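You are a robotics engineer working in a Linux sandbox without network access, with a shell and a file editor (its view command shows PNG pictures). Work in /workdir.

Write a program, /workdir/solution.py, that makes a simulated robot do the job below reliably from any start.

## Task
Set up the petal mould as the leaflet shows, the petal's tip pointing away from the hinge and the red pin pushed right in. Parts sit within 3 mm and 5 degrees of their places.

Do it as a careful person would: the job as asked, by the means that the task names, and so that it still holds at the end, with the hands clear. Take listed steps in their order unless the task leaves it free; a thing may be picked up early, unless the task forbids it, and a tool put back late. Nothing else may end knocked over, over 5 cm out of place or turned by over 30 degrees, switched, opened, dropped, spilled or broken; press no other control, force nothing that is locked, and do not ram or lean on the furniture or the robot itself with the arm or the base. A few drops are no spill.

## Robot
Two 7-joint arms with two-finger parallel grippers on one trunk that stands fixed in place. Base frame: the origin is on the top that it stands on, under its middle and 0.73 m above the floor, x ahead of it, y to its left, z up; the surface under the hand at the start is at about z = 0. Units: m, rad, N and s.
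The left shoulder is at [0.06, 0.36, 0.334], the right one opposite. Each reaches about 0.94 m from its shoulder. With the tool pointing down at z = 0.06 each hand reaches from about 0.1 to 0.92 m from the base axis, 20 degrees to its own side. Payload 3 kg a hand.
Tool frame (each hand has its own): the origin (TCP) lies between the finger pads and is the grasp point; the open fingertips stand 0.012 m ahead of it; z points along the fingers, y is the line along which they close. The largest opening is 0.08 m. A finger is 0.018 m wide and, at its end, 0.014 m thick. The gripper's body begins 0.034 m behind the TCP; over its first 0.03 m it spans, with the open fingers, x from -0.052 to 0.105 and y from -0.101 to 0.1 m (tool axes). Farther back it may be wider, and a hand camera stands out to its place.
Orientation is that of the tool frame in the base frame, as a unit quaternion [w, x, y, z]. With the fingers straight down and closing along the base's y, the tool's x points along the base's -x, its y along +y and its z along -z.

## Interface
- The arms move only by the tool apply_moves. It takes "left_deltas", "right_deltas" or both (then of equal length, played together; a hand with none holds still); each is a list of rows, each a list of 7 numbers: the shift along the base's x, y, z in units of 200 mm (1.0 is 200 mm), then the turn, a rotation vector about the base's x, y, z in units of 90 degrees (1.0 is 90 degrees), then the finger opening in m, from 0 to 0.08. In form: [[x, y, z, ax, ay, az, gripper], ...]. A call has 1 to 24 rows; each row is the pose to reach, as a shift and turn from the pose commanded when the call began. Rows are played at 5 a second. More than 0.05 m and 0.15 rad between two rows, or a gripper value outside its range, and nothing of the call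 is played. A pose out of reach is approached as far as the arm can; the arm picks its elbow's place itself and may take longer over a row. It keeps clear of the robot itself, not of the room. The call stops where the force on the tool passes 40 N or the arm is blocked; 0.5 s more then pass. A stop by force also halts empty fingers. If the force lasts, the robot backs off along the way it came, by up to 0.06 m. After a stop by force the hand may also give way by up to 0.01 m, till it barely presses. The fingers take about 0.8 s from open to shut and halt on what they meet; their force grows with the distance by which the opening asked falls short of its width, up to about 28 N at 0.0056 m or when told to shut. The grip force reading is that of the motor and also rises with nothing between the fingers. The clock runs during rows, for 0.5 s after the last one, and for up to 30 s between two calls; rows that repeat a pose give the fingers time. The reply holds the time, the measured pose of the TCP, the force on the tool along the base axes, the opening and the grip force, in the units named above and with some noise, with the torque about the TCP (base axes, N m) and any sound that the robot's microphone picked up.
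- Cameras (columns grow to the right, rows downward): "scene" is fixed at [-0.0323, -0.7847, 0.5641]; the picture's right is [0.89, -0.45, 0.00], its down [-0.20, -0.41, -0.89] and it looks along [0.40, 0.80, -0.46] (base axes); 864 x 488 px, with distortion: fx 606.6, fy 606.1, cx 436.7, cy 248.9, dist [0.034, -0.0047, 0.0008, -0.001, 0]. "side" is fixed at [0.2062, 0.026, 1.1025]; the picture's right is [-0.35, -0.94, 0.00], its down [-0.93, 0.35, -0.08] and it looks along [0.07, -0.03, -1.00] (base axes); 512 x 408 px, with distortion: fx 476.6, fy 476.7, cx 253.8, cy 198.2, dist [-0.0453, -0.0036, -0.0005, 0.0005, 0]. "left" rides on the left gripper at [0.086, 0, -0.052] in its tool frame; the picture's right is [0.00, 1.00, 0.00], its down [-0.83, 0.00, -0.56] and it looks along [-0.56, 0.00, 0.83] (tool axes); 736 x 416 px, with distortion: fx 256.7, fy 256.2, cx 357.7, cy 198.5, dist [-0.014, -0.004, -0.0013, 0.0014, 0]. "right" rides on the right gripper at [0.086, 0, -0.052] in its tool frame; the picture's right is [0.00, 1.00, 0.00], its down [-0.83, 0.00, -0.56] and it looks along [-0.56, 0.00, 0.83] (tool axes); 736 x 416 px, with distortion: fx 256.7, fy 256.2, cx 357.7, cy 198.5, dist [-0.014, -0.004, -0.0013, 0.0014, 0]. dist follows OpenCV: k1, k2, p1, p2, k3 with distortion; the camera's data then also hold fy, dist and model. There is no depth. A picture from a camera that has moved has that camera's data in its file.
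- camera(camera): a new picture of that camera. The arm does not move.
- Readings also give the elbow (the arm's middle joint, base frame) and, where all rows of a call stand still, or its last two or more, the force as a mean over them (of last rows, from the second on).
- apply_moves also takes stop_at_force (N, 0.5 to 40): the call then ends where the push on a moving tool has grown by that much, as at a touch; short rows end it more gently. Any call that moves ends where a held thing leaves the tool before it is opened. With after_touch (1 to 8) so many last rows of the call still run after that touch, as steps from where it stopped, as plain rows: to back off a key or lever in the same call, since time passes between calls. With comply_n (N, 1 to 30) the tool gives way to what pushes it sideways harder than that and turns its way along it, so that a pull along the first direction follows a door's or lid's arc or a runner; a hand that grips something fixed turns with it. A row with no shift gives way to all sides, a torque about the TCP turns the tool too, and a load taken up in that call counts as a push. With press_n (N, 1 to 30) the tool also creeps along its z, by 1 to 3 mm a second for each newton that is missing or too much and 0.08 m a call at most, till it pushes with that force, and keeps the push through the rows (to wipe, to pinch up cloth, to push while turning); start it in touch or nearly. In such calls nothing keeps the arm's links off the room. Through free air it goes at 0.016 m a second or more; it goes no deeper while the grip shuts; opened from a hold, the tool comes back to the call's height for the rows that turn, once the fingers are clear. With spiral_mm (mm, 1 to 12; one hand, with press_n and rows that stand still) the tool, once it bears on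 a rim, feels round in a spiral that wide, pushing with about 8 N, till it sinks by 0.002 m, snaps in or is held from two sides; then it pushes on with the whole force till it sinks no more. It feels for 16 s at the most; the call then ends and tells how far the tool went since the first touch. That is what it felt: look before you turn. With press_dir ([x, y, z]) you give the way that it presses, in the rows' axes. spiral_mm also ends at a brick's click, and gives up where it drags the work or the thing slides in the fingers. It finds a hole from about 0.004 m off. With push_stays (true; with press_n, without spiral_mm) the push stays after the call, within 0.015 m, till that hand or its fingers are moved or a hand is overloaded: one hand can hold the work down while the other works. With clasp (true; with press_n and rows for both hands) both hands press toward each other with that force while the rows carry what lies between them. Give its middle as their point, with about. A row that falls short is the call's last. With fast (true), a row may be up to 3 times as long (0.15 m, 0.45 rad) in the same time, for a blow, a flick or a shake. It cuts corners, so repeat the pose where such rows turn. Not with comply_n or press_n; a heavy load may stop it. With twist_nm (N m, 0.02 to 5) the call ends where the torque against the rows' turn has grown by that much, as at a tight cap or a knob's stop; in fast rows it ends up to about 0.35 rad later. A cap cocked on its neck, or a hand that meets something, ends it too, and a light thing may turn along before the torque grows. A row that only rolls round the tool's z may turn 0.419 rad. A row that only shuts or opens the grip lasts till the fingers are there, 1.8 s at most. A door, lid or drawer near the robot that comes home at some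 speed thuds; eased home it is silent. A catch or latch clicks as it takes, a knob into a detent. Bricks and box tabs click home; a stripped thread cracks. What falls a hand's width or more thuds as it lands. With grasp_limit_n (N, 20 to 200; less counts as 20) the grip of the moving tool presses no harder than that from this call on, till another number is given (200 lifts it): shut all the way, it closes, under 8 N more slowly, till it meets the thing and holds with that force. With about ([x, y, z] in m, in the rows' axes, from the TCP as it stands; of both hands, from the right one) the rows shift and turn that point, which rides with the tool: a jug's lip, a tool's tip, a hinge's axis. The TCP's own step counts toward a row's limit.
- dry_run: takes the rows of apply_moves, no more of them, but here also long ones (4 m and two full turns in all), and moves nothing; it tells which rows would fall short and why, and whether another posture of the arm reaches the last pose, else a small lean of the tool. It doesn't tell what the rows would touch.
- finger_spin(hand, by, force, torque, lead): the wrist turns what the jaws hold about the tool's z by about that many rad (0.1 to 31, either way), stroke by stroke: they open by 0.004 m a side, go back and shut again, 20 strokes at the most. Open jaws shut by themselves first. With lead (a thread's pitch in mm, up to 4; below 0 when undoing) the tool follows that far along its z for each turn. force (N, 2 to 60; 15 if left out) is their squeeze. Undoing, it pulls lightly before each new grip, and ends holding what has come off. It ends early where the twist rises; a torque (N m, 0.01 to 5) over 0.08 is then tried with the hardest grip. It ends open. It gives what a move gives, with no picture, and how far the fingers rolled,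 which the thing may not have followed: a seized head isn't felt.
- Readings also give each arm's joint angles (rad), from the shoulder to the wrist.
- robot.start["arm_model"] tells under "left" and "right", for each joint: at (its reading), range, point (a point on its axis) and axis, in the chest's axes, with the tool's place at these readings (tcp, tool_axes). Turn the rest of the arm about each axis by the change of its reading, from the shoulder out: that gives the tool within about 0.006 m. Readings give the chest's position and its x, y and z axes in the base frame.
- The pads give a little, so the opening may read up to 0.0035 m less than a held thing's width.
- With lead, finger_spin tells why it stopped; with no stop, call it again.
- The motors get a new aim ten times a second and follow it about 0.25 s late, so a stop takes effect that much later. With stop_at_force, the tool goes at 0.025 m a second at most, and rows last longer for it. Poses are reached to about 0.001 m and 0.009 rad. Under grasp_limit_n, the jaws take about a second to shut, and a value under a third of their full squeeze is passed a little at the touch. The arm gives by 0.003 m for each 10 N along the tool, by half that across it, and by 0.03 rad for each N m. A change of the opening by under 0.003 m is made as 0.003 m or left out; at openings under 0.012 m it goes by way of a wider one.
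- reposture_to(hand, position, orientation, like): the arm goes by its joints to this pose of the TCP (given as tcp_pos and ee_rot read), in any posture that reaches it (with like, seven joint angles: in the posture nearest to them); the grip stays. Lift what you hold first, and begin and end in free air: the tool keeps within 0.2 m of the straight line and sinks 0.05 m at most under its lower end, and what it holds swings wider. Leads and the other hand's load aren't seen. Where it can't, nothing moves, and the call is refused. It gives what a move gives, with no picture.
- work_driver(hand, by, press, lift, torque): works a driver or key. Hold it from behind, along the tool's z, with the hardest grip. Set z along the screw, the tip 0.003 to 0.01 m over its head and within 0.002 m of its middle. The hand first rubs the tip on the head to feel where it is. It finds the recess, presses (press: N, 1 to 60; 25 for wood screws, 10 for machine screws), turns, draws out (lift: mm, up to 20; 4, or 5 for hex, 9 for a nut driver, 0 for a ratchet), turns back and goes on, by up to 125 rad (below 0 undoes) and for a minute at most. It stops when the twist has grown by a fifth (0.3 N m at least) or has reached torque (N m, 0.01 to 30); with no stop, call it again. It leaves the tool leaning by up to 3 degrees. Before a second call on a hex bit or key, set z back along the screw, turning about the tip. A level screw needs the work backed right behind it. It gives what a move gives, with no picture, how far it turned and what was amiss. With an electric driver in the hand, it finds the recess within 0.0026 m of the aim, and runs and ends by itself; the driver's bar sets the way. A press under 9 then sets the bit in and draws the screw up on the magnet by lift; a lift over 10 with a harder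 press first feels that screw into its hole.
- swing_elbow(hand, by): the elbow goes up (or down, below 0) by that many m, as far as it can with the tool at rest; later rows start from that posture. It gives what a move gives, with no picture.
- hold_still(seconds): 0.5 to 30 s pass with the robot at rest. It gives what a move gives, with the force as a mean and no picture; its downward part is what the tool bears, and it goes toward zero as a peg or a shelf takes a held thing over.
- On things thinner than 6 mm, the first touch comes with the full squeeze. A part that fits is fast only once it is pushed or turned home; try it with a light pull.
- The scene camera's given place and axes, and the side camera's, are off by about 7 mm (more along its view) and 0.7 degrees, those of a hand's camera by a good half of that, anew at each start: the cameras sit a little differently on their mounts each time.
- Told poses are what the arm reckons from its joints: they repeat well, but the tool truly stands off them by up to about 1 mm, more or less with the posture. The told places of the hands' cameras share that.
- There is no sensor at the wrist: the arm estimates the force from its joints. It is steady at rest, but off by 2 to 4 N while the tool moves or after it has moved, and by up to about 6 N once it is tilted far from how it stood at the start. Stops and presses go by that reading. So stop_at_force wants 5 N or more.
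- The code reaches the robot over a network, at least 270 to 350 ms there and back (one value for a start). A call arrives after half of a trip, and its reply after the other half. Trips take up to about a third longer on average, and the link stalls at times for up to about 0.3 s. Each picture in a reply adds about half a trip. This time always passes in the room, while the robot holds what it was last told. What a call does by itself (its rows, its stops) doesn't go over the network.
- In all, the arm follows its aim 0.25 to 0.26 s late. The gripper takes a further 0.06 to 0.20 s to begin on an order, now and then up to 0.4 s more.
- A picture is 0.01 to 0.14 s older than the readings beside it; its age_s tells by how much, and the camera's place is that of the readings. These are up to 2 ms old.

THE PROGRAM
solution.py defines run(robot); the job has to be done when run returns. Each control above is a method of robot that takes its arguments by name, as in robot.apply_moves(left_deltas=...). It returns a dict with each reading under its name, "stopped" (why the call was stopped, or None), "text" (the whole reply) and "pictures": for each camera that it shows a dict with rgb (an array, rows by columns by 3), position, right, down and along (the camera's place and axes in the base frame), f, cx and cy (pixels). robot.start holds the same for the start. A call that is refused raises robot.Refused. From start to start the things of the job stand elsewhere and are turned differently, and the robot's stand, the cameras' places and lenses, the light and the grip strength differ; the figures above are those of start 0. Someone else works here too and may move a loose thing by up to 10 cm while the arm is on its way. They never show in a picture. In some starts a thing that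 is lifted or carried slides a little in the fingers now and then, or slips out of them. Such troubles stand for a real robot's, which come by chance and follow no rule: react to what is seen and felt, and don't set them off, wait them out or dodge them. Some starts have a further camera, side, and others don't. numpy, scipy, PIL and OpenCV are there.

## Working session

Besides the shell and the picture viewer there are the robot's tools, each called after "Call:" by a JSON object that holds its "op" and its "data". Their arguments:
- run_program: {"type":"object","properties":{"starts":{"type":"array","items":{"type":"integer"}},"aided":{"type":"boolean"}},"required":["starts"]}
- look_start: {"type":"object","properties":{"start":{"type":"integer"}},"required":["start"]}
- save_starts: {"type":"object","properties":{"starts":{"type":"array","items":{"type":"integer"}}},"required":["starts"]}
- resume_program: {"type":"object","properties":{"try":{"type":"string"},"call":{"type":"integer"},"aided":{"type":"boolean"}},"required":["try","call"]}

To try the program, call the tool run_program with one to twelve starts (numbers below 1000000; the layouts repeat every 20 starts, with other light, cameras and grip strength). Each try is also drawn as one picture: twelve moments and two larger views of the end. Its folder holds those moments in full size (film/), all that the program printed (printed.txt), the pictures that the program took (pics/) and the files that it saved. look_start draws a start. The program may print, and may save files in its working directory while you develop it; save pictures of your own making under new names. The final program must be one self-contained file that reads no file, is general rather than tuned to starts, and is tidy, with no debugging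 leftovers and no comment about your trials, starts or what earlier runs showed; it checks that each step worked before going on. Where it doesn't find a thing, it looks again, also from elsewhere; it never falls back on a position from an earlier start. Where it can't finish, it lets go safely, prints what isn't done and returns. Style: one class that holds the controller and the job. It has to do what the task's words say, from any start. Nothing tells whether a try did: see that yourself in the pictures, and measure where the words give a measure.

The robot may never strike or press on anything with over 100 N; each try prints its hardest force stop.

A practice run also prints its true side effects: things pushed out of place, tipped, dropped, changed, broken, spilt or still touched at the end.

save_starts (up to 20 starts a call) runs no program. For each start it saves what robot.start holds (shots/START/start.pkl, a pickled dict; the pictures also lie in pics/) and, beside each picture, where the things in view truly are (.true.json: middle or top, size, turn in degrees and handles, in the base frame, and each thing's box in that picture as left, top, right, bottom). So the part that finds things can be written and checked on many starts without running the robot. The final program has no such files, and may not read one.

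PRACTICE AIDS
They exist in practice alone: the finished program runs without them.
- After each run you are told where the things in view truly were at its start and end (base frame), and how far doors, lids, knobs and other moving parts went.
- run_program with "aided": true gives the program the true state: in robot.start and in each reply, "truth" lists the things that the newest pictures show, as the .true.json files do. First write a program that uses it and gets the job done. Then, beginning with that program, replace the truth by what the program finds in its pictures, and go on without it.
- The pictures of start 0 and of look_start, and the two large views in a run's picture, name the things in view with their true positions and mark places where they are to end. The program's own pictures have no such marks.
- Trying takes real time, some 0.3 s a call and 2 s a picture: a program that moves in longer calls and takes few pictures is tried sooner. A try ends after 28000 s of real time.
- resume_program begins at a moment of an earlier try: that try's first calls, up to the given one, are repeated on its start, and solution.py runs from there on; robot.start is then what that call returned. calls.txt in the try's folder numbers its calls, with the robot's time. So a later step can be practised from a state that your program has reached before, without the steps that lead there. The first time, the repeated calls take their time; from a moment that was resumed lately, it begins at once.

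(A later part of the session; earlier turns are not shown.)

```bash
cd /workdir; sed -n 1,400p src/c_job.py
```

```text
# ---------------------------------------------------------------- the parts' seats and grips

SIDES = {"left": 1, "right": -1}
OTHER = {"left": "right", "right": "left"}
OPEN = 0.08
NEARBY = 0.08       # a loose part nearer than this to another may be in its way
AT_STATION = (0.3, -0.55, -0.3, 2.6, -0.15, 1.2, 0.1)      # joint angles that keep the elbow tucked in
WRIST = np.array([0, 0, -0.207])                            # in the tool's frame
WALLS = block((730, 750, -700, 620, 0, 400), (-200, 750, 600, 620, 0, 400))      # y from the work's middle


def grips(width, tips, headings, shifts, leans=(0,), aside=0, cost=0.0):
    """Tool poses in a part's frame, each with its width and cost. The first of the tips and shifts is the best.

    tips: heights of the fingers' lowest corner. shifts: along the part, towards the camera's side.
    """
    found = []
    for tip, heading, shift, lean in product(tips, headings, shifts, leans):
        height = tip + 12 * np.cos(lean * DEG) + 9.5 * abs(np.sin(lean * DEG))
        grip = yawed(heading * DEG) @ tool_pose(np.array([shift, aside, height]) * MM, 0, lean * DEG)
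        awkward = 0.02 * abs(tip - tips[0]) + 0.01 * abs(shift - shifts[0]) + 0.02 * abs(lean)
        found.append(SimpleNamespace(pose=grip, width=width * MM, rough=False, cost=cost + awkward))
    return found


def seat(place, way_out, holds, spare_holds=(), presses=(), spins=(0,), yaw=0.0):
    """A part's place on the base, the move that frees it of its guides, and how it can be held.

    spare_holds: grips that only serve to move it aside. presses: the fingertips on its top, to drag it by.
    spins: turns about the vertical that leave it as it is.
    """
    return SimpleNamespace(pose=yawed(yaw, np.array(place) * MM), way_out=np.array(way_out) * MM, grips=holds,
                           all_grips=[*holds, *spare_holds], presses=presses,
                           spins=[yawed(spin * DEG) for spin in spins])


def presses_on(top, across=(0,), roll=0, axis=0):
    """The fingertips set on the face of a part that is on top after a roll about its X axis, raised by `axis`."""
    found = grips(30, (top,), (90, 270), across, (0, 20, -20))
    for press in found:
        press.pose = pose((0, 0, axis * MM), (-roll * DEG, 0, 0)) @ press.pose
    return found


ROUND, ENDS, ALONG = range(0, 360, 15), (0, 180), (0, 14, -14, 26, -26)
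SHALLOW = grips(56, (2,), ENDS, ALONG, cost=0.4)            # on the board, these keep the hand over the guides
OFF_CENTRE = grips(56, (0.8, 2), ENDS, (40, -40), cost=0.5)
SEATS = {
    "grid": seat((5, 0, 20), (0, 0, 30), grips(56, (-2.5, 0.8), ENDS, ALONG, (0, 10)) + SHALLOW,
                 OFF_CENTRE, presses_on(8), ENDS),
    "sieve": seat((5, 0, 28), (0, 0, 22), grips(56, (0.8,), ENDS, ALONG + (-30,)) + SHALLOW,
                  OFF_CENTRE, presses_on(6), ENDS),
    "deckle": seat((5, 0, 34), (0, 0, 16), grips(56, (4,), ENDS, ALONG, (0, 10)),
                   grips(56, (4,), ENDS, (0, 20, -20, 45, -45), (0, -10), cost=0.5)
                   + grips(6.5, (4,), ENDS, (0,), aside=24.8, cost=1)
                   + grips(6.5, (4,), ENDS, (0,), aside=-24.8, cost=1)
                   + grips(14.4, (4,), (90,), (0,), aside=62.8, cost=1.3)
                   + grips(14.4, (4,), (270,), (0,), aside=-62.8, cost=1.3), presses_on(20, (24, -24))),
    "plunger": seat((5, 0, 34), (0, 0, 26), grips(18, (29,), ROUND, (0,), (0, 10))),
    "lever": seat((-7.6, 0, 82), (0, 0, 32), grips(16, (3,), ENDS, (38, 50, 26), (0, 10)),
                  grips(16, (3,), ENDS, (0, -25, 55, -55, 75, -75), cost=0.3),
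                  presses_on(20) + presses_on(8, roll=90, axis=10) + presses_on(8, roll=-90, axis=10)),
    "pin": seat((-99.7, -4.5, 92), (0, -50, 0), grips(18, (-8,), (0,), (-25.5,)),
                grips(18, (-8,), (180,), (24,), cost=0.5), yaw=np.pi / 2),
    "weight": seat((85.4, 0, 101.3), (0, 0, 30), grips(44, (4,), ROUND, (0,)), spins=ROUND),
}
SUPPORTS = block((-51, -39, -17, 17, -10, 0), (39, 51, -17, 17, -10, 0))
STANDS = {"grid": SUPPORTS, "sieve": SUPPORTS, "pin": block((-12, 25, -9, 9, -18, 3))}
LEVER_HOLE, LEVER_PEG = np.array([-92, 0, 10]) * MM, np.array([93, 0, 42]) * MM


def grounded(shape, attitude):
    """A part's pose, from its upright place on the board, in which it touches the board in an attitude."""
    return raised(attitude, shape.sparse[:, 2].min() - lowest(shape.sparse, attitude))


def resting(shape, grip, width):
    """The most upright pose, from its place on the board, in which a gripped part can be set down."""
    upward, fingers = -grip[:3, 2], hand_model(round(width, 2)).sparse
    turn = unit(np.cross(upward, (0, 0, 1))) * np.arccos(np.clip(upward[2], -1, 1))
    for share in np.linspace(0, 1, 15):
        slant = grounded(shape, pose(turn=share * turn))
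        if tilt_of(slant @ grip) > 122 * DEG and lowest(fingers, slant @ grip) > shape.sparse[:, 2].min() - 3 * MM:
            break
    return slant


def pinched(points, normals, x, tips):
    """Where fingers at an x, with their tips at a z, would close on the points: (middle, width, bite), or None."""
    zone = (np.abs(points[:, 0] - x) < 8 * MM) & (points[:, 2] < tips)
    points, normals, contacts = points[zone], normals[zone], []
    for side in (1, -1):
        touching = side * points[:, 1] > (side * points[:, 1]).max() - 0.6 * MM
        facing = ((side * normals[..., 1] > 0.8) & (np.abs(normals[..., 0]) < 0.25)).any(1)
        on_pad = points[touching & facing & (points[:, 2] > tips - 0.021)]
        if not len(on_pad):
            return None
        contacts.append(np.r_[on_pad[:, :2].mean(0), on_pad[:, 2].min()])
    along, width, deeper = contacts[0] - contacts[1]
    bite = tips - max(contacts[0][2], contacts[1][2])
    if 5 * MM < width < 0.07 and np.hypot(along, deeper) < 3 * MM + 0.2 * width and bite > 2.5 * MM:
        return (contacts[0][1] + contacts[1][1]) / 2, width, bite
    return None


def tumbled(shape, frame):
    """True if a part that is let go in this pose may not come to rest upright."""
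    return tilt_of(frame) > 0.7 * np.arctan2(shape.points[:, 1].max(), shape.points[:, 2].mean())


def rough_grips(shape, lying):
    """Grips worked out from its shape for a part that lies awkwardly. They only serve to move it aside."""
    level_axes = [np.arctan2(axis[1], axis[0]) for axis in lying[:3, :3].T if abs(axis[2]) < 0.7]
    found = []
    for turn, lean in product(range(0, 360, 30), (0, 20, -20, 40, -40)):
        frame = inverse(lying) @ tool_pose(carried(lying, shape.points.mean(0)), level_axes[0] + turn * DEG, lean * DEG)
        points = carried(inverse(frame), shape.points)
        normals = np.stack([shape.face1, shape.face2], axis=1) @ frame[:3, :3]
        for x in np.arange(points[:, 0].min() + 3 * MM, points[:, 0].max(), 7 * MM):
            top = points[np.abs(points[:, 0] - x) < 8 * MM, 2].min()
            for tips in top + np.array((4, 6, 9, 13, 17, 21, 26, 32)) * MM:
                if pinch := pinched(points, normals, x, tips):
                    y, width, bite = pinch
                    grip = frame @ pose((x, y, tips - 12 * MM))
                    cost = 10 * abs(x) + 0.012 * abs(lean) + 0.15 * max(0, 8 - bite / MM)
                    found.append(SimpleNamespace(pose=grip, width=width, rough=True, cost=cost))
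    return found


def righting(shape, lying, hands):
    """The ways to take a part by which it can be set down upright."""
    holds = rough_grips(shape, lying)
    return any_hand([grip for grip in holds if not tumbled(shape, resting(shape, grip.pose, grip.width))], hands)


def backing(grip):
    """The tool's move, in its own axes, that takes the open fingers off a part."""
    return pose((0, 0, -0.04)) if grip.rough else inverse(grip.pose) @ raised(grip.pose, 0.04)


def any_hand(holds, hands):
    """The ways to take a part by one of the grips with one of the hands."""
    ways = [SimpleNamespace(hand=hand, grip=grip, merit=-grip.cost, spot=None, drag=None)
            for hand, grip in product(hands, holds)]
    return sorted(ways, key=lambda way: -way.merit)


# ---------------------------------------------------------------- the arms' reach

def wrist(hand, tool):
    """The camera's heading counted through the wrist's range, and the turn left to the range's nearer end."""
    middle = np.arctan2(tool[1, 3] - 0.36 * SIDES[hand], tool[0, 3] - 0.06) + (180 - 45 * SIDES[hand]) * DEG
    off = wrapped(yaw_of(tool) - middle)
    return middle + off, 164 * DEG - abs(off)


def ease(hand, tool):
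    """How comfortably an arm takes a pose: below 0 if it can't, 1 at the most.

    A wrist that is bent backwards, or far to one side, would make the elbow swing out.
    """
    *reach, height = carried(tool, WRIST) - (0.06, 0.36 * SIDES[hand], 0.334)
    radius, outward_lean = np.linalg.norm(reach), -tool[:2, 2] @ unit(reach)
    bend, side_lean = radius + 3 * height + 1.3 * outward_lean, abs(tool[:2, 2] @ unit((reach[1], -reach[0])))
    return min(1.0, (wrist(hand, tool)[1] - 6 * DEG) / (25 * DEG), (radius - 0.29) / 0.02, (0.76 - radius) / 0.2,
               (bend + 0.3) / 0.15, (0.45 - side_lean) / 0.15)


def tween(hand, a, b, shares):
    """Poses between two tool poses, turning the way that the wrist allows."""
    headings = np.array([wrist(hand, end)[0] for end in (a, b)])
    tilts = np.array([turn_of(end @ inverse(tool_pose((0, 0, 0), heading))) for heading, end in zip(headings, (a, b))])
    places = np.array([a[:3, 3], b[:3, 3]])
    return [pose(mix @ places, mix @ tilts) @ tool_pose((0, 0, 0), mix @ headings) for mix in np.c_[1 - shares, shares]]


def steps_between(hand, a, b, stride, turn):
    angle = max(abs(wrist(hand, b)[0] - wrist(hand, a)[0]), apart(a, b)[1])
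    return max(1, int(np.ceil(max(apart(a, b)[0] / stride, angle / turn))))


def at_least(frame, height):
    return raised(frame, max(0.0, height - frame[2, 3]))


def show(frame):  #dev
    return str(np.round(np.r_[frame[:3, 3] / MM, turn_of(frame) / DEG], 1).tolist())  #dev


def grade(r):  #dev
    return f"rank {r.rank:.2f} e {r.edges:.2f} c {r.colour:.2f} s {r.share:.2f}"  #dev


class PetalMould:
    """Drives both arms through the leaflet's steps."""

    def __init__(self, robot):
        self.robot, self.reply = robot, robot.start
        self.aimed = {hand: self.tool(hand) for hand in SIDES}
        self.opening = dict.fromkeys(SIDES, OPEN)
        self.mount = dict.fromkeys(SIDES, np.eye(4))
        self.blue = dict.fromkeys(SIDES)    # the board's colour as each hand's camera shows it
        self.middle = 0.03          # y of the work's middle
        self.board = None           # the board's least and greatest x and y
        self.where = {}             # poses of the things that lie about
        self.seated = {}            # poses on the base of the parts that are in place
        self.stands = {}            # what the raised parts rest on
        self.held = None            # the part in the fingers: name, hand, pose in the tool, where it lay
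        self.tried = []             # the parts that have been gone for, each with the way to hold it
        self.mirages = []           # the parts that a close look didn't show, each with where it had seemed to lie
        self.studies = 0            # how often a part without a way to take it has been looked at
        self.logfile = open("log.txt", "w", buffering=1)  #dev
        self.count = 0  #dev
        self.shots = []  #dev

    def log(self, *words):  #dev
        print(f"[{self.count} {self.reply['clock']:.0f}s]", *words, file=self.logfile)  #dev

    def shot(self, view, *items):  #dev
        import pickle  #dev
        self.shots.append((view.number, view.camera, view.opening, items, view.tool))  #dev
        pickle.dump(self.shots, open("shots.pkl", "wb"))  #dev

    def save_state(self):  #dev
        import pickle  #dev
        pickle.dump({k: getattr(self, k) for k in "aimed opening mount blue middle board where seated stands count".split()}, open(f"state{self.count}.pkl", "wb"))  #dev
        self.log("state saved")  #dev

    # ------------------------------------------------------------ moving

    def tool(self, hand):
        frame = pose(self.reply[hand + "_tcp_pos"])
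        frame[:3, :3] = Rotation.from_quat(np.roll(self.reply[hand + "_ee_rot"], -1)).as_matrix()
        return frame

    def width(self, hand):
        return self.reply[hand + "_gripper_width"]

    def play(self, hand, poses, **options):
        """Plays tool poses as one call. True if nothing stopped it."""
        start = self.aimed[hand]
        rows = [np.r_[(goal[:3, 3] - start[:3, 3]) / 0.2, turn_of(goal @ inverse(start)) / (np.pi / 2),
                      self.opening[hand]].tolist() for goal in poses]
        dropped = DROPS and self.held and not options and self.drop_now(hand, rows)  #dev
        self.reply = self.robot.apply_moves(**{hand + "_deltas": rows}, **options)
        if dropped:  #dev
            self.reply["stopped"] = "dropped on purpose, left the tool"  #dev
        self.count += 1  #dev
        self.log("  move", hand, len(rows), show(self.tool(hand)), "err", show(pose(self.tool(hand)[:3, 3] - poses[-1][:3, 3], turn_of(self.tool(hand) @ inverse(poses[-1])))), "F", self.reply[hand + "_force"], "w", self.reply[hand + "_gripper_width"], "q", np.round(self.reply[hand + "_joint angles"], 2).tolist(), "elbow", np.round(np.array(self.reply[hand + "_elbow"]) * 1000).astype(int).tolist(), ";", self.reply["stopped"] or "")  #dev
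        for line in self.reply["text"].split("\n"):  #dev
            if not line.startswith(("clock", "left_", "right_", "chest", "stopped", "left joints", "right joints", "hardest press", "stops so far", "head pan")):  #dev
                self.log("   TEXT", line[:300])  #dev
        arrived = not self.reply["stopped"] and near(self.tool(hand), poses[-1], 3 * MM, 2 * DEG)
        self.aimed[hand] = poses[-1] if arrived else self.tool(hand)
        return not self.reply["stopped"]

    def elbow_room(self, hand):
        return box_distance(WALLS, np.array([self.reply[hand + "_elbow"]]) * (1, 1, 0) - (0, self.middle, 0))

    def glide(self, hand, goal, **options):
        """A straight move that starts and ends gently. True if it got there.

        While the elbow drifts towards a wall, the move goes in short pieces and the elbow is swung back.
        """
        pieces = np.inf
        while pieces > 1:
            if self.elbow_room(hand) < 0.17:
                self.reply = self.robot.swing_elbow(hand=hand, by=0.1)
                self.count += 1  #dev
                self.log("NOTE swung", hand, self.reply[hand + "_elbow"])  #dev
            drifting = self.elbow_room(hand) < 0.16 + 0.12 * abs(self.reply[hand + "_joint angles"][2])
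            steps = steps_between(hand, self.aimed[hand], goal, 0.032, 0.12)
            pieces = steps if drifting else -(-steps // 21)
            rise = np.arange(1, -(-steps // pieces) + 3)
            shares = np.cumsum(np.minimum(np.minimum(rise, rise[::-1]), 3))
            poses = tween(hand, self.aimed[hand], goal, np.r_[shares / shares[-1], 1] / pieces)
            if not self.play(hand, poses, **options) or not near(self.tool(hand), poses[-1], 5 * MM, 3 * DEG):
                return False
        return True

    def steer(self, hand, goal, **options):
        """A short, exact move. The arm stands a little off its aim, and most of that lasts through such a move."""
        lag = self.aimed[hand][:3, 3] - self.tool(hand)[:3, 3]
        return self.glide(hand, pose(0.65 * lag) @ goal, **options)

    def touch(self, hand, goal):
        """Creeps towards a pose. True if the hand met something on the way."""
        return not self.play(hand, tween(hand, self.aimed[hand], goal, np.arange(1, 13) / 12), stop_at_force=5)

    def set_fingers(self, hand, opening):
        self.opening[hand] = round(min(opening, OPEN), 3)
        self.play(hand, [self.aimed[hand]])

    def reposture(self, hand, tool, like):
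        """Goes to a pose by the joints, from a safe height. That undoes the elbow's drift. True if it got there."""
        if self.aimed[hand][2, 3] < 0.2 and not self.glide(hand, at_least(self.aimed[hand], 0.21)):
            return False
        try:
            self.reply = self.robot.reposture_to(
                hand=hand, position=tool[:3, 3].tolist(), like=list(like),
                orientation=np.roll(Rotation.from_matrix(tool[:3, :3]).as_quat(), 1).tolist())
        except self.robot.Refused as refusal:  #dev
            self.log("reposture refused", refusal)  #dev
        #final except self.robot.Refused:
            return False
        self.aimed[hand] = self.tool(hand)
        self.count += 1  #dev
        self.log("  reposture", hand, show(inverse(tool) @ self.tool(hand)), "q", np.round(self.reply[hand + "_joint angles"], 2).tolist(), ";", self.reply["stopped"] or "")  #dev
        for line in self.reply["text"].split("\n"):  #dev
            if "leant" in line or "heard" in line:  #dev
                self.log("   TEXT", line[:300])  #dev
        return near(self.tool(hand), tool, 5 * MM, 2 * DEG)

    def things(self, *without):
        """(shape, pose) of all that is known to lie about or to sit on the base."""
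        poses = {**self.where, **{name: self.where["base"] @ on for name, on in self.seated.items()}}
        return [(SHAPES[name], frame) for name, frame in poses.items() if name not in without]

    def obstacles(self, *without):
        """The things, their stands and the walls."""
        stands = [stand for name, stand in self.stands.items() if name not in without]
        return self.things(*without) + stands + [(WALLS, pose((0, self.middle, 0)))]

    def headroom(self, points, frame):
        """Least height of posed points over the board, or over the table beside it."""
        points, (low, high) = carried(frame, points), self.board
        on_board = ((points[:, :2] > low - 8 * MM) & (points[:, :2] < high + 8 * MM)).all(1)
        return (points[:, 2] - BOARD * on_board).min()

    def is_free(self, hand, stops, margin, sags=(0,)):
        """True if the arm can go through the stops, and the hand and its load keep a margin from all things.

        sags: how far the load may have slid towards the fingertips.
        """
        obstacles = self.obstacles() + [(hand_model(OPEN), self.tool(OTHER[hand]))]
        riders = [(hand_model(round(self.width(hand), 2)), np.eye(4))]
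        if self.held:
            riders += [(SHAPES[self.held.name], pose((0, 0, sag)) @ self.held.pose) for sag in sags]
        least_ease = min(0.0, ease(hand, self.aimed[hand])) - 0.4
        for a, b in zip(stops, stops[1:]):
            for tool in tween(hand, a, b, np.linspace(0, 1, steps_between(hand, a, b, 0.015, 0.12) + 1)):
                if ease(hand, tool) < least_ease or any(
                        clearance(shape, tool @ on, obstacles, margin) < margin for shape, on in riders):
                    return False
        return True

    def travel(self, hand, goal):
        """Up, across and down to a pose, by the lowest way that is free. True if it got there."""
        q, other = self.reply[hand + "_joint angles"], OTHER[hand]
        if abs(q[2]) > 1.2 and tilt_of(self.aimed[hand]) > 155 * DEG and apart(self.aimed[hand], goal)[0] > 0.15:
            self.log("NOTE elbow", hand, q)  #dev
            self.glide(hand, at_least(self.aimed[hand], 0.24))
            self.reposture(hand, self.aimed[hand], (q[0] + q[2], q[1] * np.cos(q[2]), 0, q[3], 0, q[5], q[6]))
        if clearance(hand_model(OPEN), raised(goal, 0.09), [(hand_model(OPEN), self.tool(other))]) < 0.025:
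            self.glide(other, at_least(self.aimed[other], 0.27))
            self.glide(other, pose((0, 0.14 * SIDES[other], 0)) @ self.station(other))
        start, margin = self.aimed[hand], 0.012 if self.held else 0.02
        if not self.is_free(hand, [goal, raised(goal, 0.09)], 0.002):
            self.log("no way down", hand, show(goal))  #dev
            return False
        for height in np.arange(min(start[2, 3], goal[2, 3]), 0.36, 0.015):
            a, b = at_least(start, height), at_least(goal, height)
            halfway = tween(hand, a, b, np.array([0.5]))[0]
            for stops in ([a, b], [a, pose((0.38 - halfway[0, 3], 0, 0)) @ halfway, b]):
                if self.is_free(hand, stops, margin, sags=(0, 0.015)):
                    return all(near(self.aimed[hand], stop, MM, DEG / 2) or self.glide(hand, stop)
                               for stop in stops + [goal])
        self.log("no way", hand, show(goal))  #dev
        return False

    def drop_now(self, hand, rows):  #dev
        if not hasattr(self, "rng"):  #dev
            self.rng, self.dropped = np.random.default_rng(int(abs(self.mount["left"][0, 3]) * 1e7)), {}  #dev
        held = self.held  #dev
        if not hasattr(held, "left"):  #dev
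            held.left = np.inf if self.dropped.get(held.name) or self.rng.random() > DROPS else 0.02 + self.rng.exponential(0.12)  #dev
        last = np.zeros(3)  #dev
        for i, row in enumerate(rows):  #dev
            held.left -= 0.2 * np.linalg.norm(np.array(row[:3]) - last)  #dev
            last = np.array(row[:3])  #dev
            if held.left < 0:  #dev
                held.left, self.dropped[held.name], self.opening[hand] = np.inf, 1, round(min(OPEN, held.width + 0.012), 3)  #dev
                rows[:] = rows[:min(i + 2, 21)]  #dev
                rows += [list(rows[-1]) for _ in range(3)]  #dev
                for later in rows[min(i, len(rows) - 4):]:  #dev
                    later[6] = self.opening[hand]  #dev
                self.log("NOTE dropping", held.name)  #dev
                return True  #dev
        return False  #dev

    def station(self, hand):
        return tool_pose((0.38, self.middle + 0.31 * SIDES[hand], 0.28), np.pi, 15 * DEG)

    def park(self, hand):
        station = self.station(hand)
        if not near(self.aimed[hand], station, 5 * MM, 2 * DEG) and not self.reposture(hand, station, AT_STATION):
            self.travel(hand, station)
        if self.opening[hand] < OPEN:
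```

```bash
cd /workdir; sed -n 400,800p src/c_job.py
```

```text
        if self.opening[hand] < OPEN:
            self.set_fingers(hand, OPEN)

    def withdraw(self):
        """Takes both hands to their stations, the one nearer to the other's side first."""
        for hand in sorted(SIDES, key=lambda hand: (self.aimed[hand][1, 3] - self.middle) * SIDES[hand]):
            self.park(hand)

    # ------------------------------------------------------------ seeing

    def look(self, hand):
        picture = self.robot.camera(camera=hand)["pictures"][hand]
        view = make_view(picture, self.tool(hand), self.width(hand), self.mount[hand], self.blue[hand])
        self.blue[hand] = view.board
        self.count += 1  #dev
        view.number, view.opening = self.count, self.width(hand)  #dev
        return view

    def doubtful(self, name, result):
        """True if a fit is poor, or only fair and puts the part into the base."""
        sunk = clearance(SHAPES[name], result.pose, [(SHAPES["base"], self.where["base"])]) < 0
        return result.rank < (0.78 if sunk else 0.58)

    def distrust(self, name, frame):
        """How much less a sighting from afar counts at a place where close looks have shown nothing."""
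        return 0.15 * sum(part == name and near(frame, place, 0.02, np.inf) for part, place in self.mirages)

    def spot(self, name, views, anywhere=False, together=False, least=FOUND):
        """Looks for a thing, near its last place or anywhere, and notes where it lies. The sighting's rank, or 0.

        together: all the views show it, which tells how high it lies.
        """
        groups = [views] if together else [[view] for view in views]
        riders = {part: (SHAPES[part], on) for part, on in self.seated.items() if name == "base"}
        others, last = self.things(name, *riders), self.where.get(name)
        around = None if anywhere else last
        results = [result for group in groups for result in search(group, name, others, last, around, riders.values())]
        if name in SEATS and self.board is not None and all(self.doubtful(name, result) for result in results):
            for group in groups:
                results += search_askew(group, name, others, around, self.where["base"])
        for result in () if together else results:
            result.rank -= self.distrust(name, result.pose)
        for r in best_first(results)[:1]:  #dev
            self.log("spot", name, r.view.number, show(r.pose), grade(r), "MOVED" if last is not None and not near(r.pose, last, 0.008, 3) else "")  #dev
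            self.shot(r.view, (name, r.pose))  #dev
        if all(result.rank < least for result in results):
            return 0.0
        best = best_first(results)[0]
        self.where[name] = best.pose
        return best.rank

    def confirm(self, name, views):
        """True if a thing plainly shows where it was last seen."""
        last = self.where[name]
        for view in views:
            seen = fit([view], SHAPES[name], last, SEATED * 2, self.things(name), spans=(3, 2, 1.5))
            if seen.rank - self.distrust(name, last) > PLAIN and near(seen.pose, last, 3 * MM, 3 * DEG):
                return True
        return False

    def survey(self):
        """Takes both hands to their stations and finds all that still lies about.

        A part that doesn't show is forgotten, unless another has come to lie on it.
        """
        self.withdraw()
        views = [self.look(hand) for hand in SIDES]
        missing = [name for name in LOOKS if name not in self.seated
                   and not (name in self.where and (self.confirm(name, views) or self.spot(name, views) > PLAIN))]
        for name in missing:
            known_part = name in SEATS and name in self.where
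            if known_part and any(gap < 3 * MM for gap in self.gaps(name).values()):
                self.spot(name, views, anywhere=True, least=PLAIN)
            elif not self.spot(name, views, anywhere=True) and known_part:
                del self.where[name]
        return views

    def gaps(self, name):
        """The gaps between a part and each of the other loose parts."""
        others = [other for other in SEATS if other in self.where and other != name]
        return {other: self.gap(name, self.where[name], other) for other in others}

    def find(self, name):
        """Looks for a missing thing from further places. True if it is known where it lies."""
        viewpoints = ((0.33, 0.05, 0.22, 90), (0.42, 0.12, 0.22, 180), (0.40, 0.45, 0.28, 90), (0.38, 0.25, 0.2, 135))
        for (x, y, z, heading), (hand, side) in product(viewpoints, SIDES.items()):
            if name in self.where:
                break
            self.log("NOTE looking for", name)  #dev
            if self.travel(hand, tool_pose((x, self.middle + y * side, z), heading * side * DEG, 15 * DEG)):
                self.spot(name, [self.look(hand)], anywhere=True)
            self.withdraw()
        return name in self.where

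    def calibrate_hand(self, hand):
        """Finds how a hand's camera sits on its mount, from three views of the base."""
        for _ in range(3):
            views = [self.look(hand)]
            x, y = self.where["base"][:2, 3]
            for goal in (tool_pose((x + 0.015, y, 0.17), np.pi, 10 * DEG),
                         tool_pose((x, y, 0.17), np.pi - SIDES[hand] * np.pi / 2)):
                self.travel(hand, goal)
                views.append(self.look(hand))
            mount, base, quality = calibrate(views, flattened(self.where["base"], (0,)))
            self.log("calibrated", hand, show(mount), show(base), round(quality, 2))  #dev
            if quality > 0.68:
                self.mount[hand], self.where["base"] = mount, base
                return
            self.survey()
        raise RuntimeError(f"the {hand} camera could not be calibrated")

    def prepare(self):
        for hand in SIDES:
            self.glide(hand, at_least(pose((0.38 - self.aimed[hand][0, 3], 0, 0)) @ self.aimed[hand], 0.28))
        self.survey()
        if not self.find("base"):
            raise RuntimeError("the mould's base was not found")
        self.middle = self.where["base"][1, 3]
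        for hand in SIDES:
            self.withdraw()
            self.calibrate_hand(hand)
        self.board = board_extent(self.survey())
        self.log("board", self.board)  #dev
        for name in LOOKS:
            self.find(name)
        self.stands = {f"{name} stand": (stand, self.where[name])
                       for name, stand in STANDS.items() if name in self.where}

    def see_base(self, view, slack=3.0):
        """Measures the base anew, which may be `slack` mm off. True if enough of it shows where it was."""
        shape, others = SHAPES["base"], self.things("base")
        if self.held:
            others.append((SHAPES[self.held.name], view.tool @ self.held.pose))
        start, loose = flattened(self.where["base"], (0,)), slack_of((slack, slack, 0.3), (0.03, 0.03, slack / 3))
        result = fit([view], shape, start, loose, others)
        if result.edges < 0.76 and slack > 0.5:
            rivals = [fit([view], shape, pose(nudge) @ start, loose, others, (4, 3, 2, 1.5)) for nudge in NUDGES]
            result = max([result] + rivals, key=lambda rival: rival.edges + 0.04 * (rival is result))
        self.log("base", view.number, show(result.pose), grade(result))  #dev
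        self.shot(view, ("base", result.pose))  #dev
        good = result.edges > 0.55 and result.share > 0.1
        if good:
            self.where["base"] = result.pose
        return good

    def see_lever(self, view):
        """Measures the hinged lever, which has play from side to side."""
        base, others = self.where["base"], self.things("lever") + [(SHAPES["weight"], view.tool @ self.held.pose)]
        hinge, slack = pose(LEVER_HOLE), slack_of((1, 0.5, 0.5), (0.1, 0.2, 1.5))
        starts = [base @ self.seated["lever"] @ hinge @ yawed(turn * DEG) @ inverse(hinge) for turn in range(-3, 4)]
        result = best_first(fit([view], SHAPES["lever"], start, slack, others, (5, 3, 2, 1.5), hinge)
                            for start in starts)[0]
        self.log("lever", view.number, show(inverse(self.goal("lever")) @ result.pose), grade(result))  #dev
        self.shot(view, ("lever", result.pose))  #dev
        if rank_in_shade(result) > 0.5:
            self.seated["lever"] = inverse(base) @ result.pose

    def see_held(self, view):
        """Measures how the part sits in the fingers. True if it shows there."""
        held = self.held
        result = fit_gripped(view, SHAPES[held.name], held.pose, self.things())
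        seen = inverse(view.tool) @ result.pose
        self.log("held", view.number, "slid", show(seen @ inverse(held.pose)), grade(result))  #dev
        self.shot(view, (held.name, result.pose))  #dev
        shows = rank_in_shade(result) > 0.45
        if shows:
            held.pose = seen
        return shows

    # ------------------------------------------------------------ choosing a grip

    def merit(self, hand, tool, opening, *without, margin=0.003):
        """How good a place for a gripping hand this is: below 0 if it is none, 2 at the most."""
        to_walls = box_distance(WALLS, carried(tool, WRIST[None]) - (0, self.middle, 0)) - 0.15 * np.sin(tilt_of(tool))
        on_own_side = (tool[1, 3] - self.middle) * SIDES[hand]
        comfort = min(ease(hand, tool), (on_own_side + 0.2) / 0.1, (to_walls - 0.07) / 0.03)
        if comfort < 0:
            return comfort
        shape = hand_model(round(min(opening, OPEN), 3))
        room = (clearance(shape, tool, self.obstacles(*without), margin + 0.009) - margin) / 0.009
        return room if room < 0 else room + comfort

    def goal(self, name):
        return self.where["base"] @ SEATS[name].pose

    def way_out(self, name):
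        """The move, in the base's axes, that frees a part of its guides. The weight's peg goes with the lever."""
        if name != "weight":
            return SEATS[name].way_out
        astray = carried(self.seated["lever"], LEVER_PEG) - carried(SEATS["lever"].pose, LEVER_PEG)
        return SEATS[name].way_out + astray * (1.3, 1.3, 0)

    def off_seat(self, name, frame):
        """How far a pose is from the part's seat: along the way out, across it, and in angle."""
        offset = carried(inverse(self.where["base"]), frame[:3, 3]) - SEATS[name].pose[:3, 3]
        direction = unit(SEATS[name].way_out)
        angle = min(apart(self.goal(name) @ spin, frame)[1] for spin in SEATS[name].spins)
        return offset @ direction, np.linalg.norm(np.cross(offset, direction)), angle

    def in_guides(self, name, frame):
        along, across, _ = self.off_seat(name, frame)
        return -5 * MM < along < np.linalg.norm(SEATS[name].way_out) - 5 * MM and across < 0.01

    def ways_in(self, name):
        """The ways to hold a part as it is put in its seat."""
        goal = self.where["base"] @ pose(3 * MM * unit(SEATS[name].way_out)) @ SEATS[name].pose
        ways, known = [], {}
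        for hand, grip in product(SIDES, SEATS[name].grips):
            options = []
            for spin in SEATS[name].spins:
                tool = goal @ spin @ grip.pose
                key = (hand, (np.round(tool, 5) + 0.0).tobytes())
                if key not in known:
                    known[key] = self.merit(hand, tool, grip.width + 0.010, name, *self.seated)
                options.append((known[key], (inverse(self.where["base"]) @ tool)[0, 0], spin))
            merit, _, spin = max(options, key=lambda option: option[:2])
            if merit >= 0:
                ways.append(SimpleNamespace(hand=hand, grip=grip, spin=spin, merit=merit - grip.cost))
        return sorted(ways, key=lambda way: -way.merit)

    def off_the_board(self, tool, opening):
        """A tool pose, raised as far as it takes to keep the fingertips clear of the board."""
        return raised(tool, max(0.0, 0.8 * MM - self.headroom(hand_model(opening).sparse, tool)))

    def best_pick(self, name, lying, ways):
        """The best of the ways to hold a part that can also take it where it lies, or None."""
        under = [stand for stand, (_, place) in self.stands.items() if near(place, lying, 0.01, np.inf)]
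        under += self.seated if self.in_guides(name, lying) else ()
        best, top = None, -np.inf
        for way, (spare, cost) in product(ways, ((0.016, 0.0), (0.008, 0.5))):
            if way.merit + 2 - cost <= top:
                continue
            opening = round(min(way.grip.width + spare, OPEN), 3)
            tool, leeway = self.off_the_board(lying @ way.grip.pose, opening), (1.5 if way.grip.rough else 2.5) * MM
            if tilt_of(tool) < 130 * DEG or not near(tool, lying @ way.grip.pose, leeway, np.inf):
                continue
            if way.grip.rough:
                merit = self.merit(way.hand, tool, opening, margin=0.5 * MM)
            else:
                merit = self.merit(way.hand, tool, opening, name, *under)
            total = way.merit + merit - cost - self.staleness(name, way)
            if merit >= 0 and total > top and self.merit(way.hand, tool @ backing(way.grip), opening) >= 0:
                best, top = SimpleNamespace(**{**vars(way), "opening": opening, "merit": total}), total
        return best

    def staleness(self, name, way):
        """The cost of a way to take a part that has been tried more than once."""
        tries = sum((part, old.hand) == (name, way.hand) and near(old.grip.pose, way.grip.pose, 0.02, 15 * DEG)
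                    for part, old in self.tried)
        return 0.5 * max(0, tries - 1)

    def on_board(self, points):
        return ((points[..., :2] > self.board[0]) & (points[..., :2] < self.board[1])).all()

    def free_spots(self, name, around):
        """Poses on the board with room about them, the nearest to a pose first."""
        shape = SHAPES[name]
        xs, ys = (np.arange(low, high, 0.02) for low, high in self.board.T)
        places = spots(xs, ys, (BOARD - shape.sparse[:, 2].min(),))
        for place in sorted(places, key=lambda place: np.linalg.norm(place - around[:3, 3])):
            for yaw in np.arange(0, 360, 30) * DEG:
                frame = yawed(yaw, place)
                if (self.on_board(carried(frame, 0.8 * shape.sparse))
                        and clearance(shape, frame, self.things(name)) > 0.025
                        and clearance(shape, frame, self.stands.values()) > 0.008):
                    yield frame

    def gap(self, name, frame, other):
        return clearance(SHAPES[name], frame, [(SHAPES[other], self.where[other])], NEARBY)

    def way_aside(self, name, hands, away_from=None):
        """A way to carry a part to a spot from which it can be put in its seat, or None."""
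        lying, ways_in = self.where[name], self.ways_in(name)
        picks = [self.best_pick(name, lying, [way]) for way in any_hand(SEATS[name].all_grips, hands)]
        picks = sorted(filter(None, picks), key=lambda way: -way.merit)
        best, top = None, -np.inf
        for frame in self.free_spots(name, lying) if picks and ways_in else ():
            cost = 5 * apart(frame, lying)[0]
            if picks[0].merit + 2 + ways_in[0].merit + 2 - cost < top + 0.5:
                break
            if away_from:
                gap = self.gap(name, frame, away_from)
                if gap < min(NEARBY, self.gap(name, lying, away_from) + 0.025):
                    continue
                cost += 30 * (NEARBY - gap)
            later = self.best_pick(name, frame, ways_in)
            way = later and self.best_pick(name, frame, picks)
            if way and way.merit + later.merit - cost - 0.1 * apart(frame, lying)[1] > top:
                best, top = way, way.merit + later.merit - cost - 0.1 * apart(frame, lying)[1]
                best.spot = frame
        return best

    def slides(self, name):
        """The level moves that take a part further into nothing, the shortest first."""
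        shape, lying, things = SHAPES[name], self.where[name], self.obstacles(name)

        def gaps(move):
            return np.array([clearance(shape, pose(move) @ lying, [thing], 3 * MM) for thing in things])

        least = gaps((0, 0, 0)) - MM
        directions = [yawed(yaw_of(lying) + heading * DEG)[:3, 0] for heading in range(0, 360, 30)]
        for distance in np.arange(0.01, 0.125, 0.01):
            directions = [direction for direction in directions if (gaps(distance * direction) >= least).all()]
            yield from (distance * direction for direction in directions)

    def way_to_drag(self, name, hands):
        """A way to draw a part over the board, by its top, to where it can be gripped, or None."""
        shape, lying = SHAPES[name], self.where[name]
        presses = [way for way in any_hand(SEATS[name].presses, hands) if tilt_of(lying @ way.grip.pose) > 155 * DEG]
        if not presses or lowest(shape.sparse, lying) > BOARD + 6 * MM:
            return None
        if tumbled(shape, lying):
            level, holds = lying, righting(shape, lying, SIDES)[:40]
        else:
            level, holds = flattened(lying, (0,)), self.ways_in(name) + any_hand(SEATS[name].all_grips, SIDES)
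        best, top = None, -np.inf
        for move in self.slides(name):
            spot = pose(move) @ level
            if not self.on_board(spot[:3, 3]) or clearance(shape, spot, self.obstacles(name)) < 0.006:
                continue
            later = self.best_pick(name, spot, holds)
            for way in presses if later else ():
                worth = later.merit - 15 * np.linalg.norm(move) + way.merit - self.staleness(name, way)
                if worth + 2 <= top:
                    continue
                tool = raised(lying @ way.grip.pose, 0.004)
                stops = [pose(share * move) @ tool for share in (0, 0.5, 1)]
                merit = min(self.merit(way.hand, stop, way.grip.width, name) for stop in stops)
                if merit >= 0 and worth + merit > top:
                    best, top = SimpleNamespace(**{**vars(way), "opening": way.grip.width, "drag": move}), worth + merit
        return best

    def way_to_move(self, name, hands, away_from=None):
        """A way to bring a part to where it is easier to take: by one of its grips, by dragging, or by a rough grip."""
        shape, lying = SHAPES[name], self.where[name]
        if tumbled(shape, lying):
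            way = self.best_pick(name, lying, righting(shape, lying, hands)) or self.way_to_drag(name, hands)
        else:
            way = (self.way_aside(name, hands, away_from) or self.way_to_drag(name, hands)
                   or self.best_pick(name, lying, righting(shape, lying, hands)))
        return way or self.best_pick(name, lying, any_hand(rough_grips(shape, lying), hands))

    def hinderers(self, name):
        """The fewest loose parts without which a part could be moved, or else all that lie near it."""
        where, gaps = self.where, self.gaps(name)
        neighbours = sorted((other for other in gaps if gaps[other] < NEARBY), key=gaps.get)
        for group in (group for size in (1, 2) for group in combinations(neighbours, size)):
            self.where = {other: frame for other, frame in where.items() if other not in group}
            way = self.way_to_move(name, SIDES)
            self.where = where
            if way:
                return group
        return neighbours

    # ------------------------------------------------------------ handling a part

    def holds(self):
        return abs(self.width(self.held.hand) - self.held.width + 1.5 * MM) < 3.5 * MM

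    def study(self, name, hand, heading):
        """Looks at a part twice from close above it. True if it shows."""
        if not near(self.aimed[OTHER[hand]], self.station(OTHER[hand]), 0.15, 30 * DEG):
            self.park(OTHER[hand])
        shape, lying = SHAPES[name], self.where[name]
        tool = tool_pose((*lying[:2, 3], carried(lying, shape.sparse)[:, 2].max()), heading, 10 * DEG)
        either_side = [tool @ pose((0, shift, 0)) for shift in (0.05, -0.05)]
        beside = max(either_side, key=lambda stop: ease(hand, stop) - stop[0, 3])
        views = [self.look(hand) for stop in (beside, tool) if self.travel(hand, self.over(hand, stop))]
        if not views:
            return False
        if self.spot(name, views, together=True):
            self.mirages = [(part, place) for part, place in self.mirages if part != name]
            return True
        self.mirages.append((name, lying))
        return False

    def approach(self, name, plan):
        """Goes over a part and studies it. The way to take it from there, or None.

        plan: gives the best way to take the part as it now lies, with one of the given hands.
        """
        way = plan(SIDES)
        if way is None:
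            above = self.where[name][:3, 3] + (0, 0, 0.12)
            sides = sorted(product(SIDES, np.arange(4) * np.pi / 2),
                           key=lambda side: -self.merit(side[0], tool_pose(above, side[1], 10 * DEG), OPEN))
            self.studies += 1
            self.log("NOTE study", name)  #dev
            self.study(name, *sides[self.studies % 3])
            return None
        for _ in range(3):
            hand, tool = way.hand, self.where[name] @ way.grip.pose
            self.tried.append((name, way))
            self.log("way", name, hand, show(way.grip.pose), way.opening, round(way.merit, 2), "ROUGH" * way.grip.rough)  #dev
            way = self.study(name, hand, yaw_of(tool)) and plan([hand])
            if not way:
                break
            if near(tool, self.where[name] @ way.grip.pose, 0.12, 70 * DEG):
                return way
        return None
```

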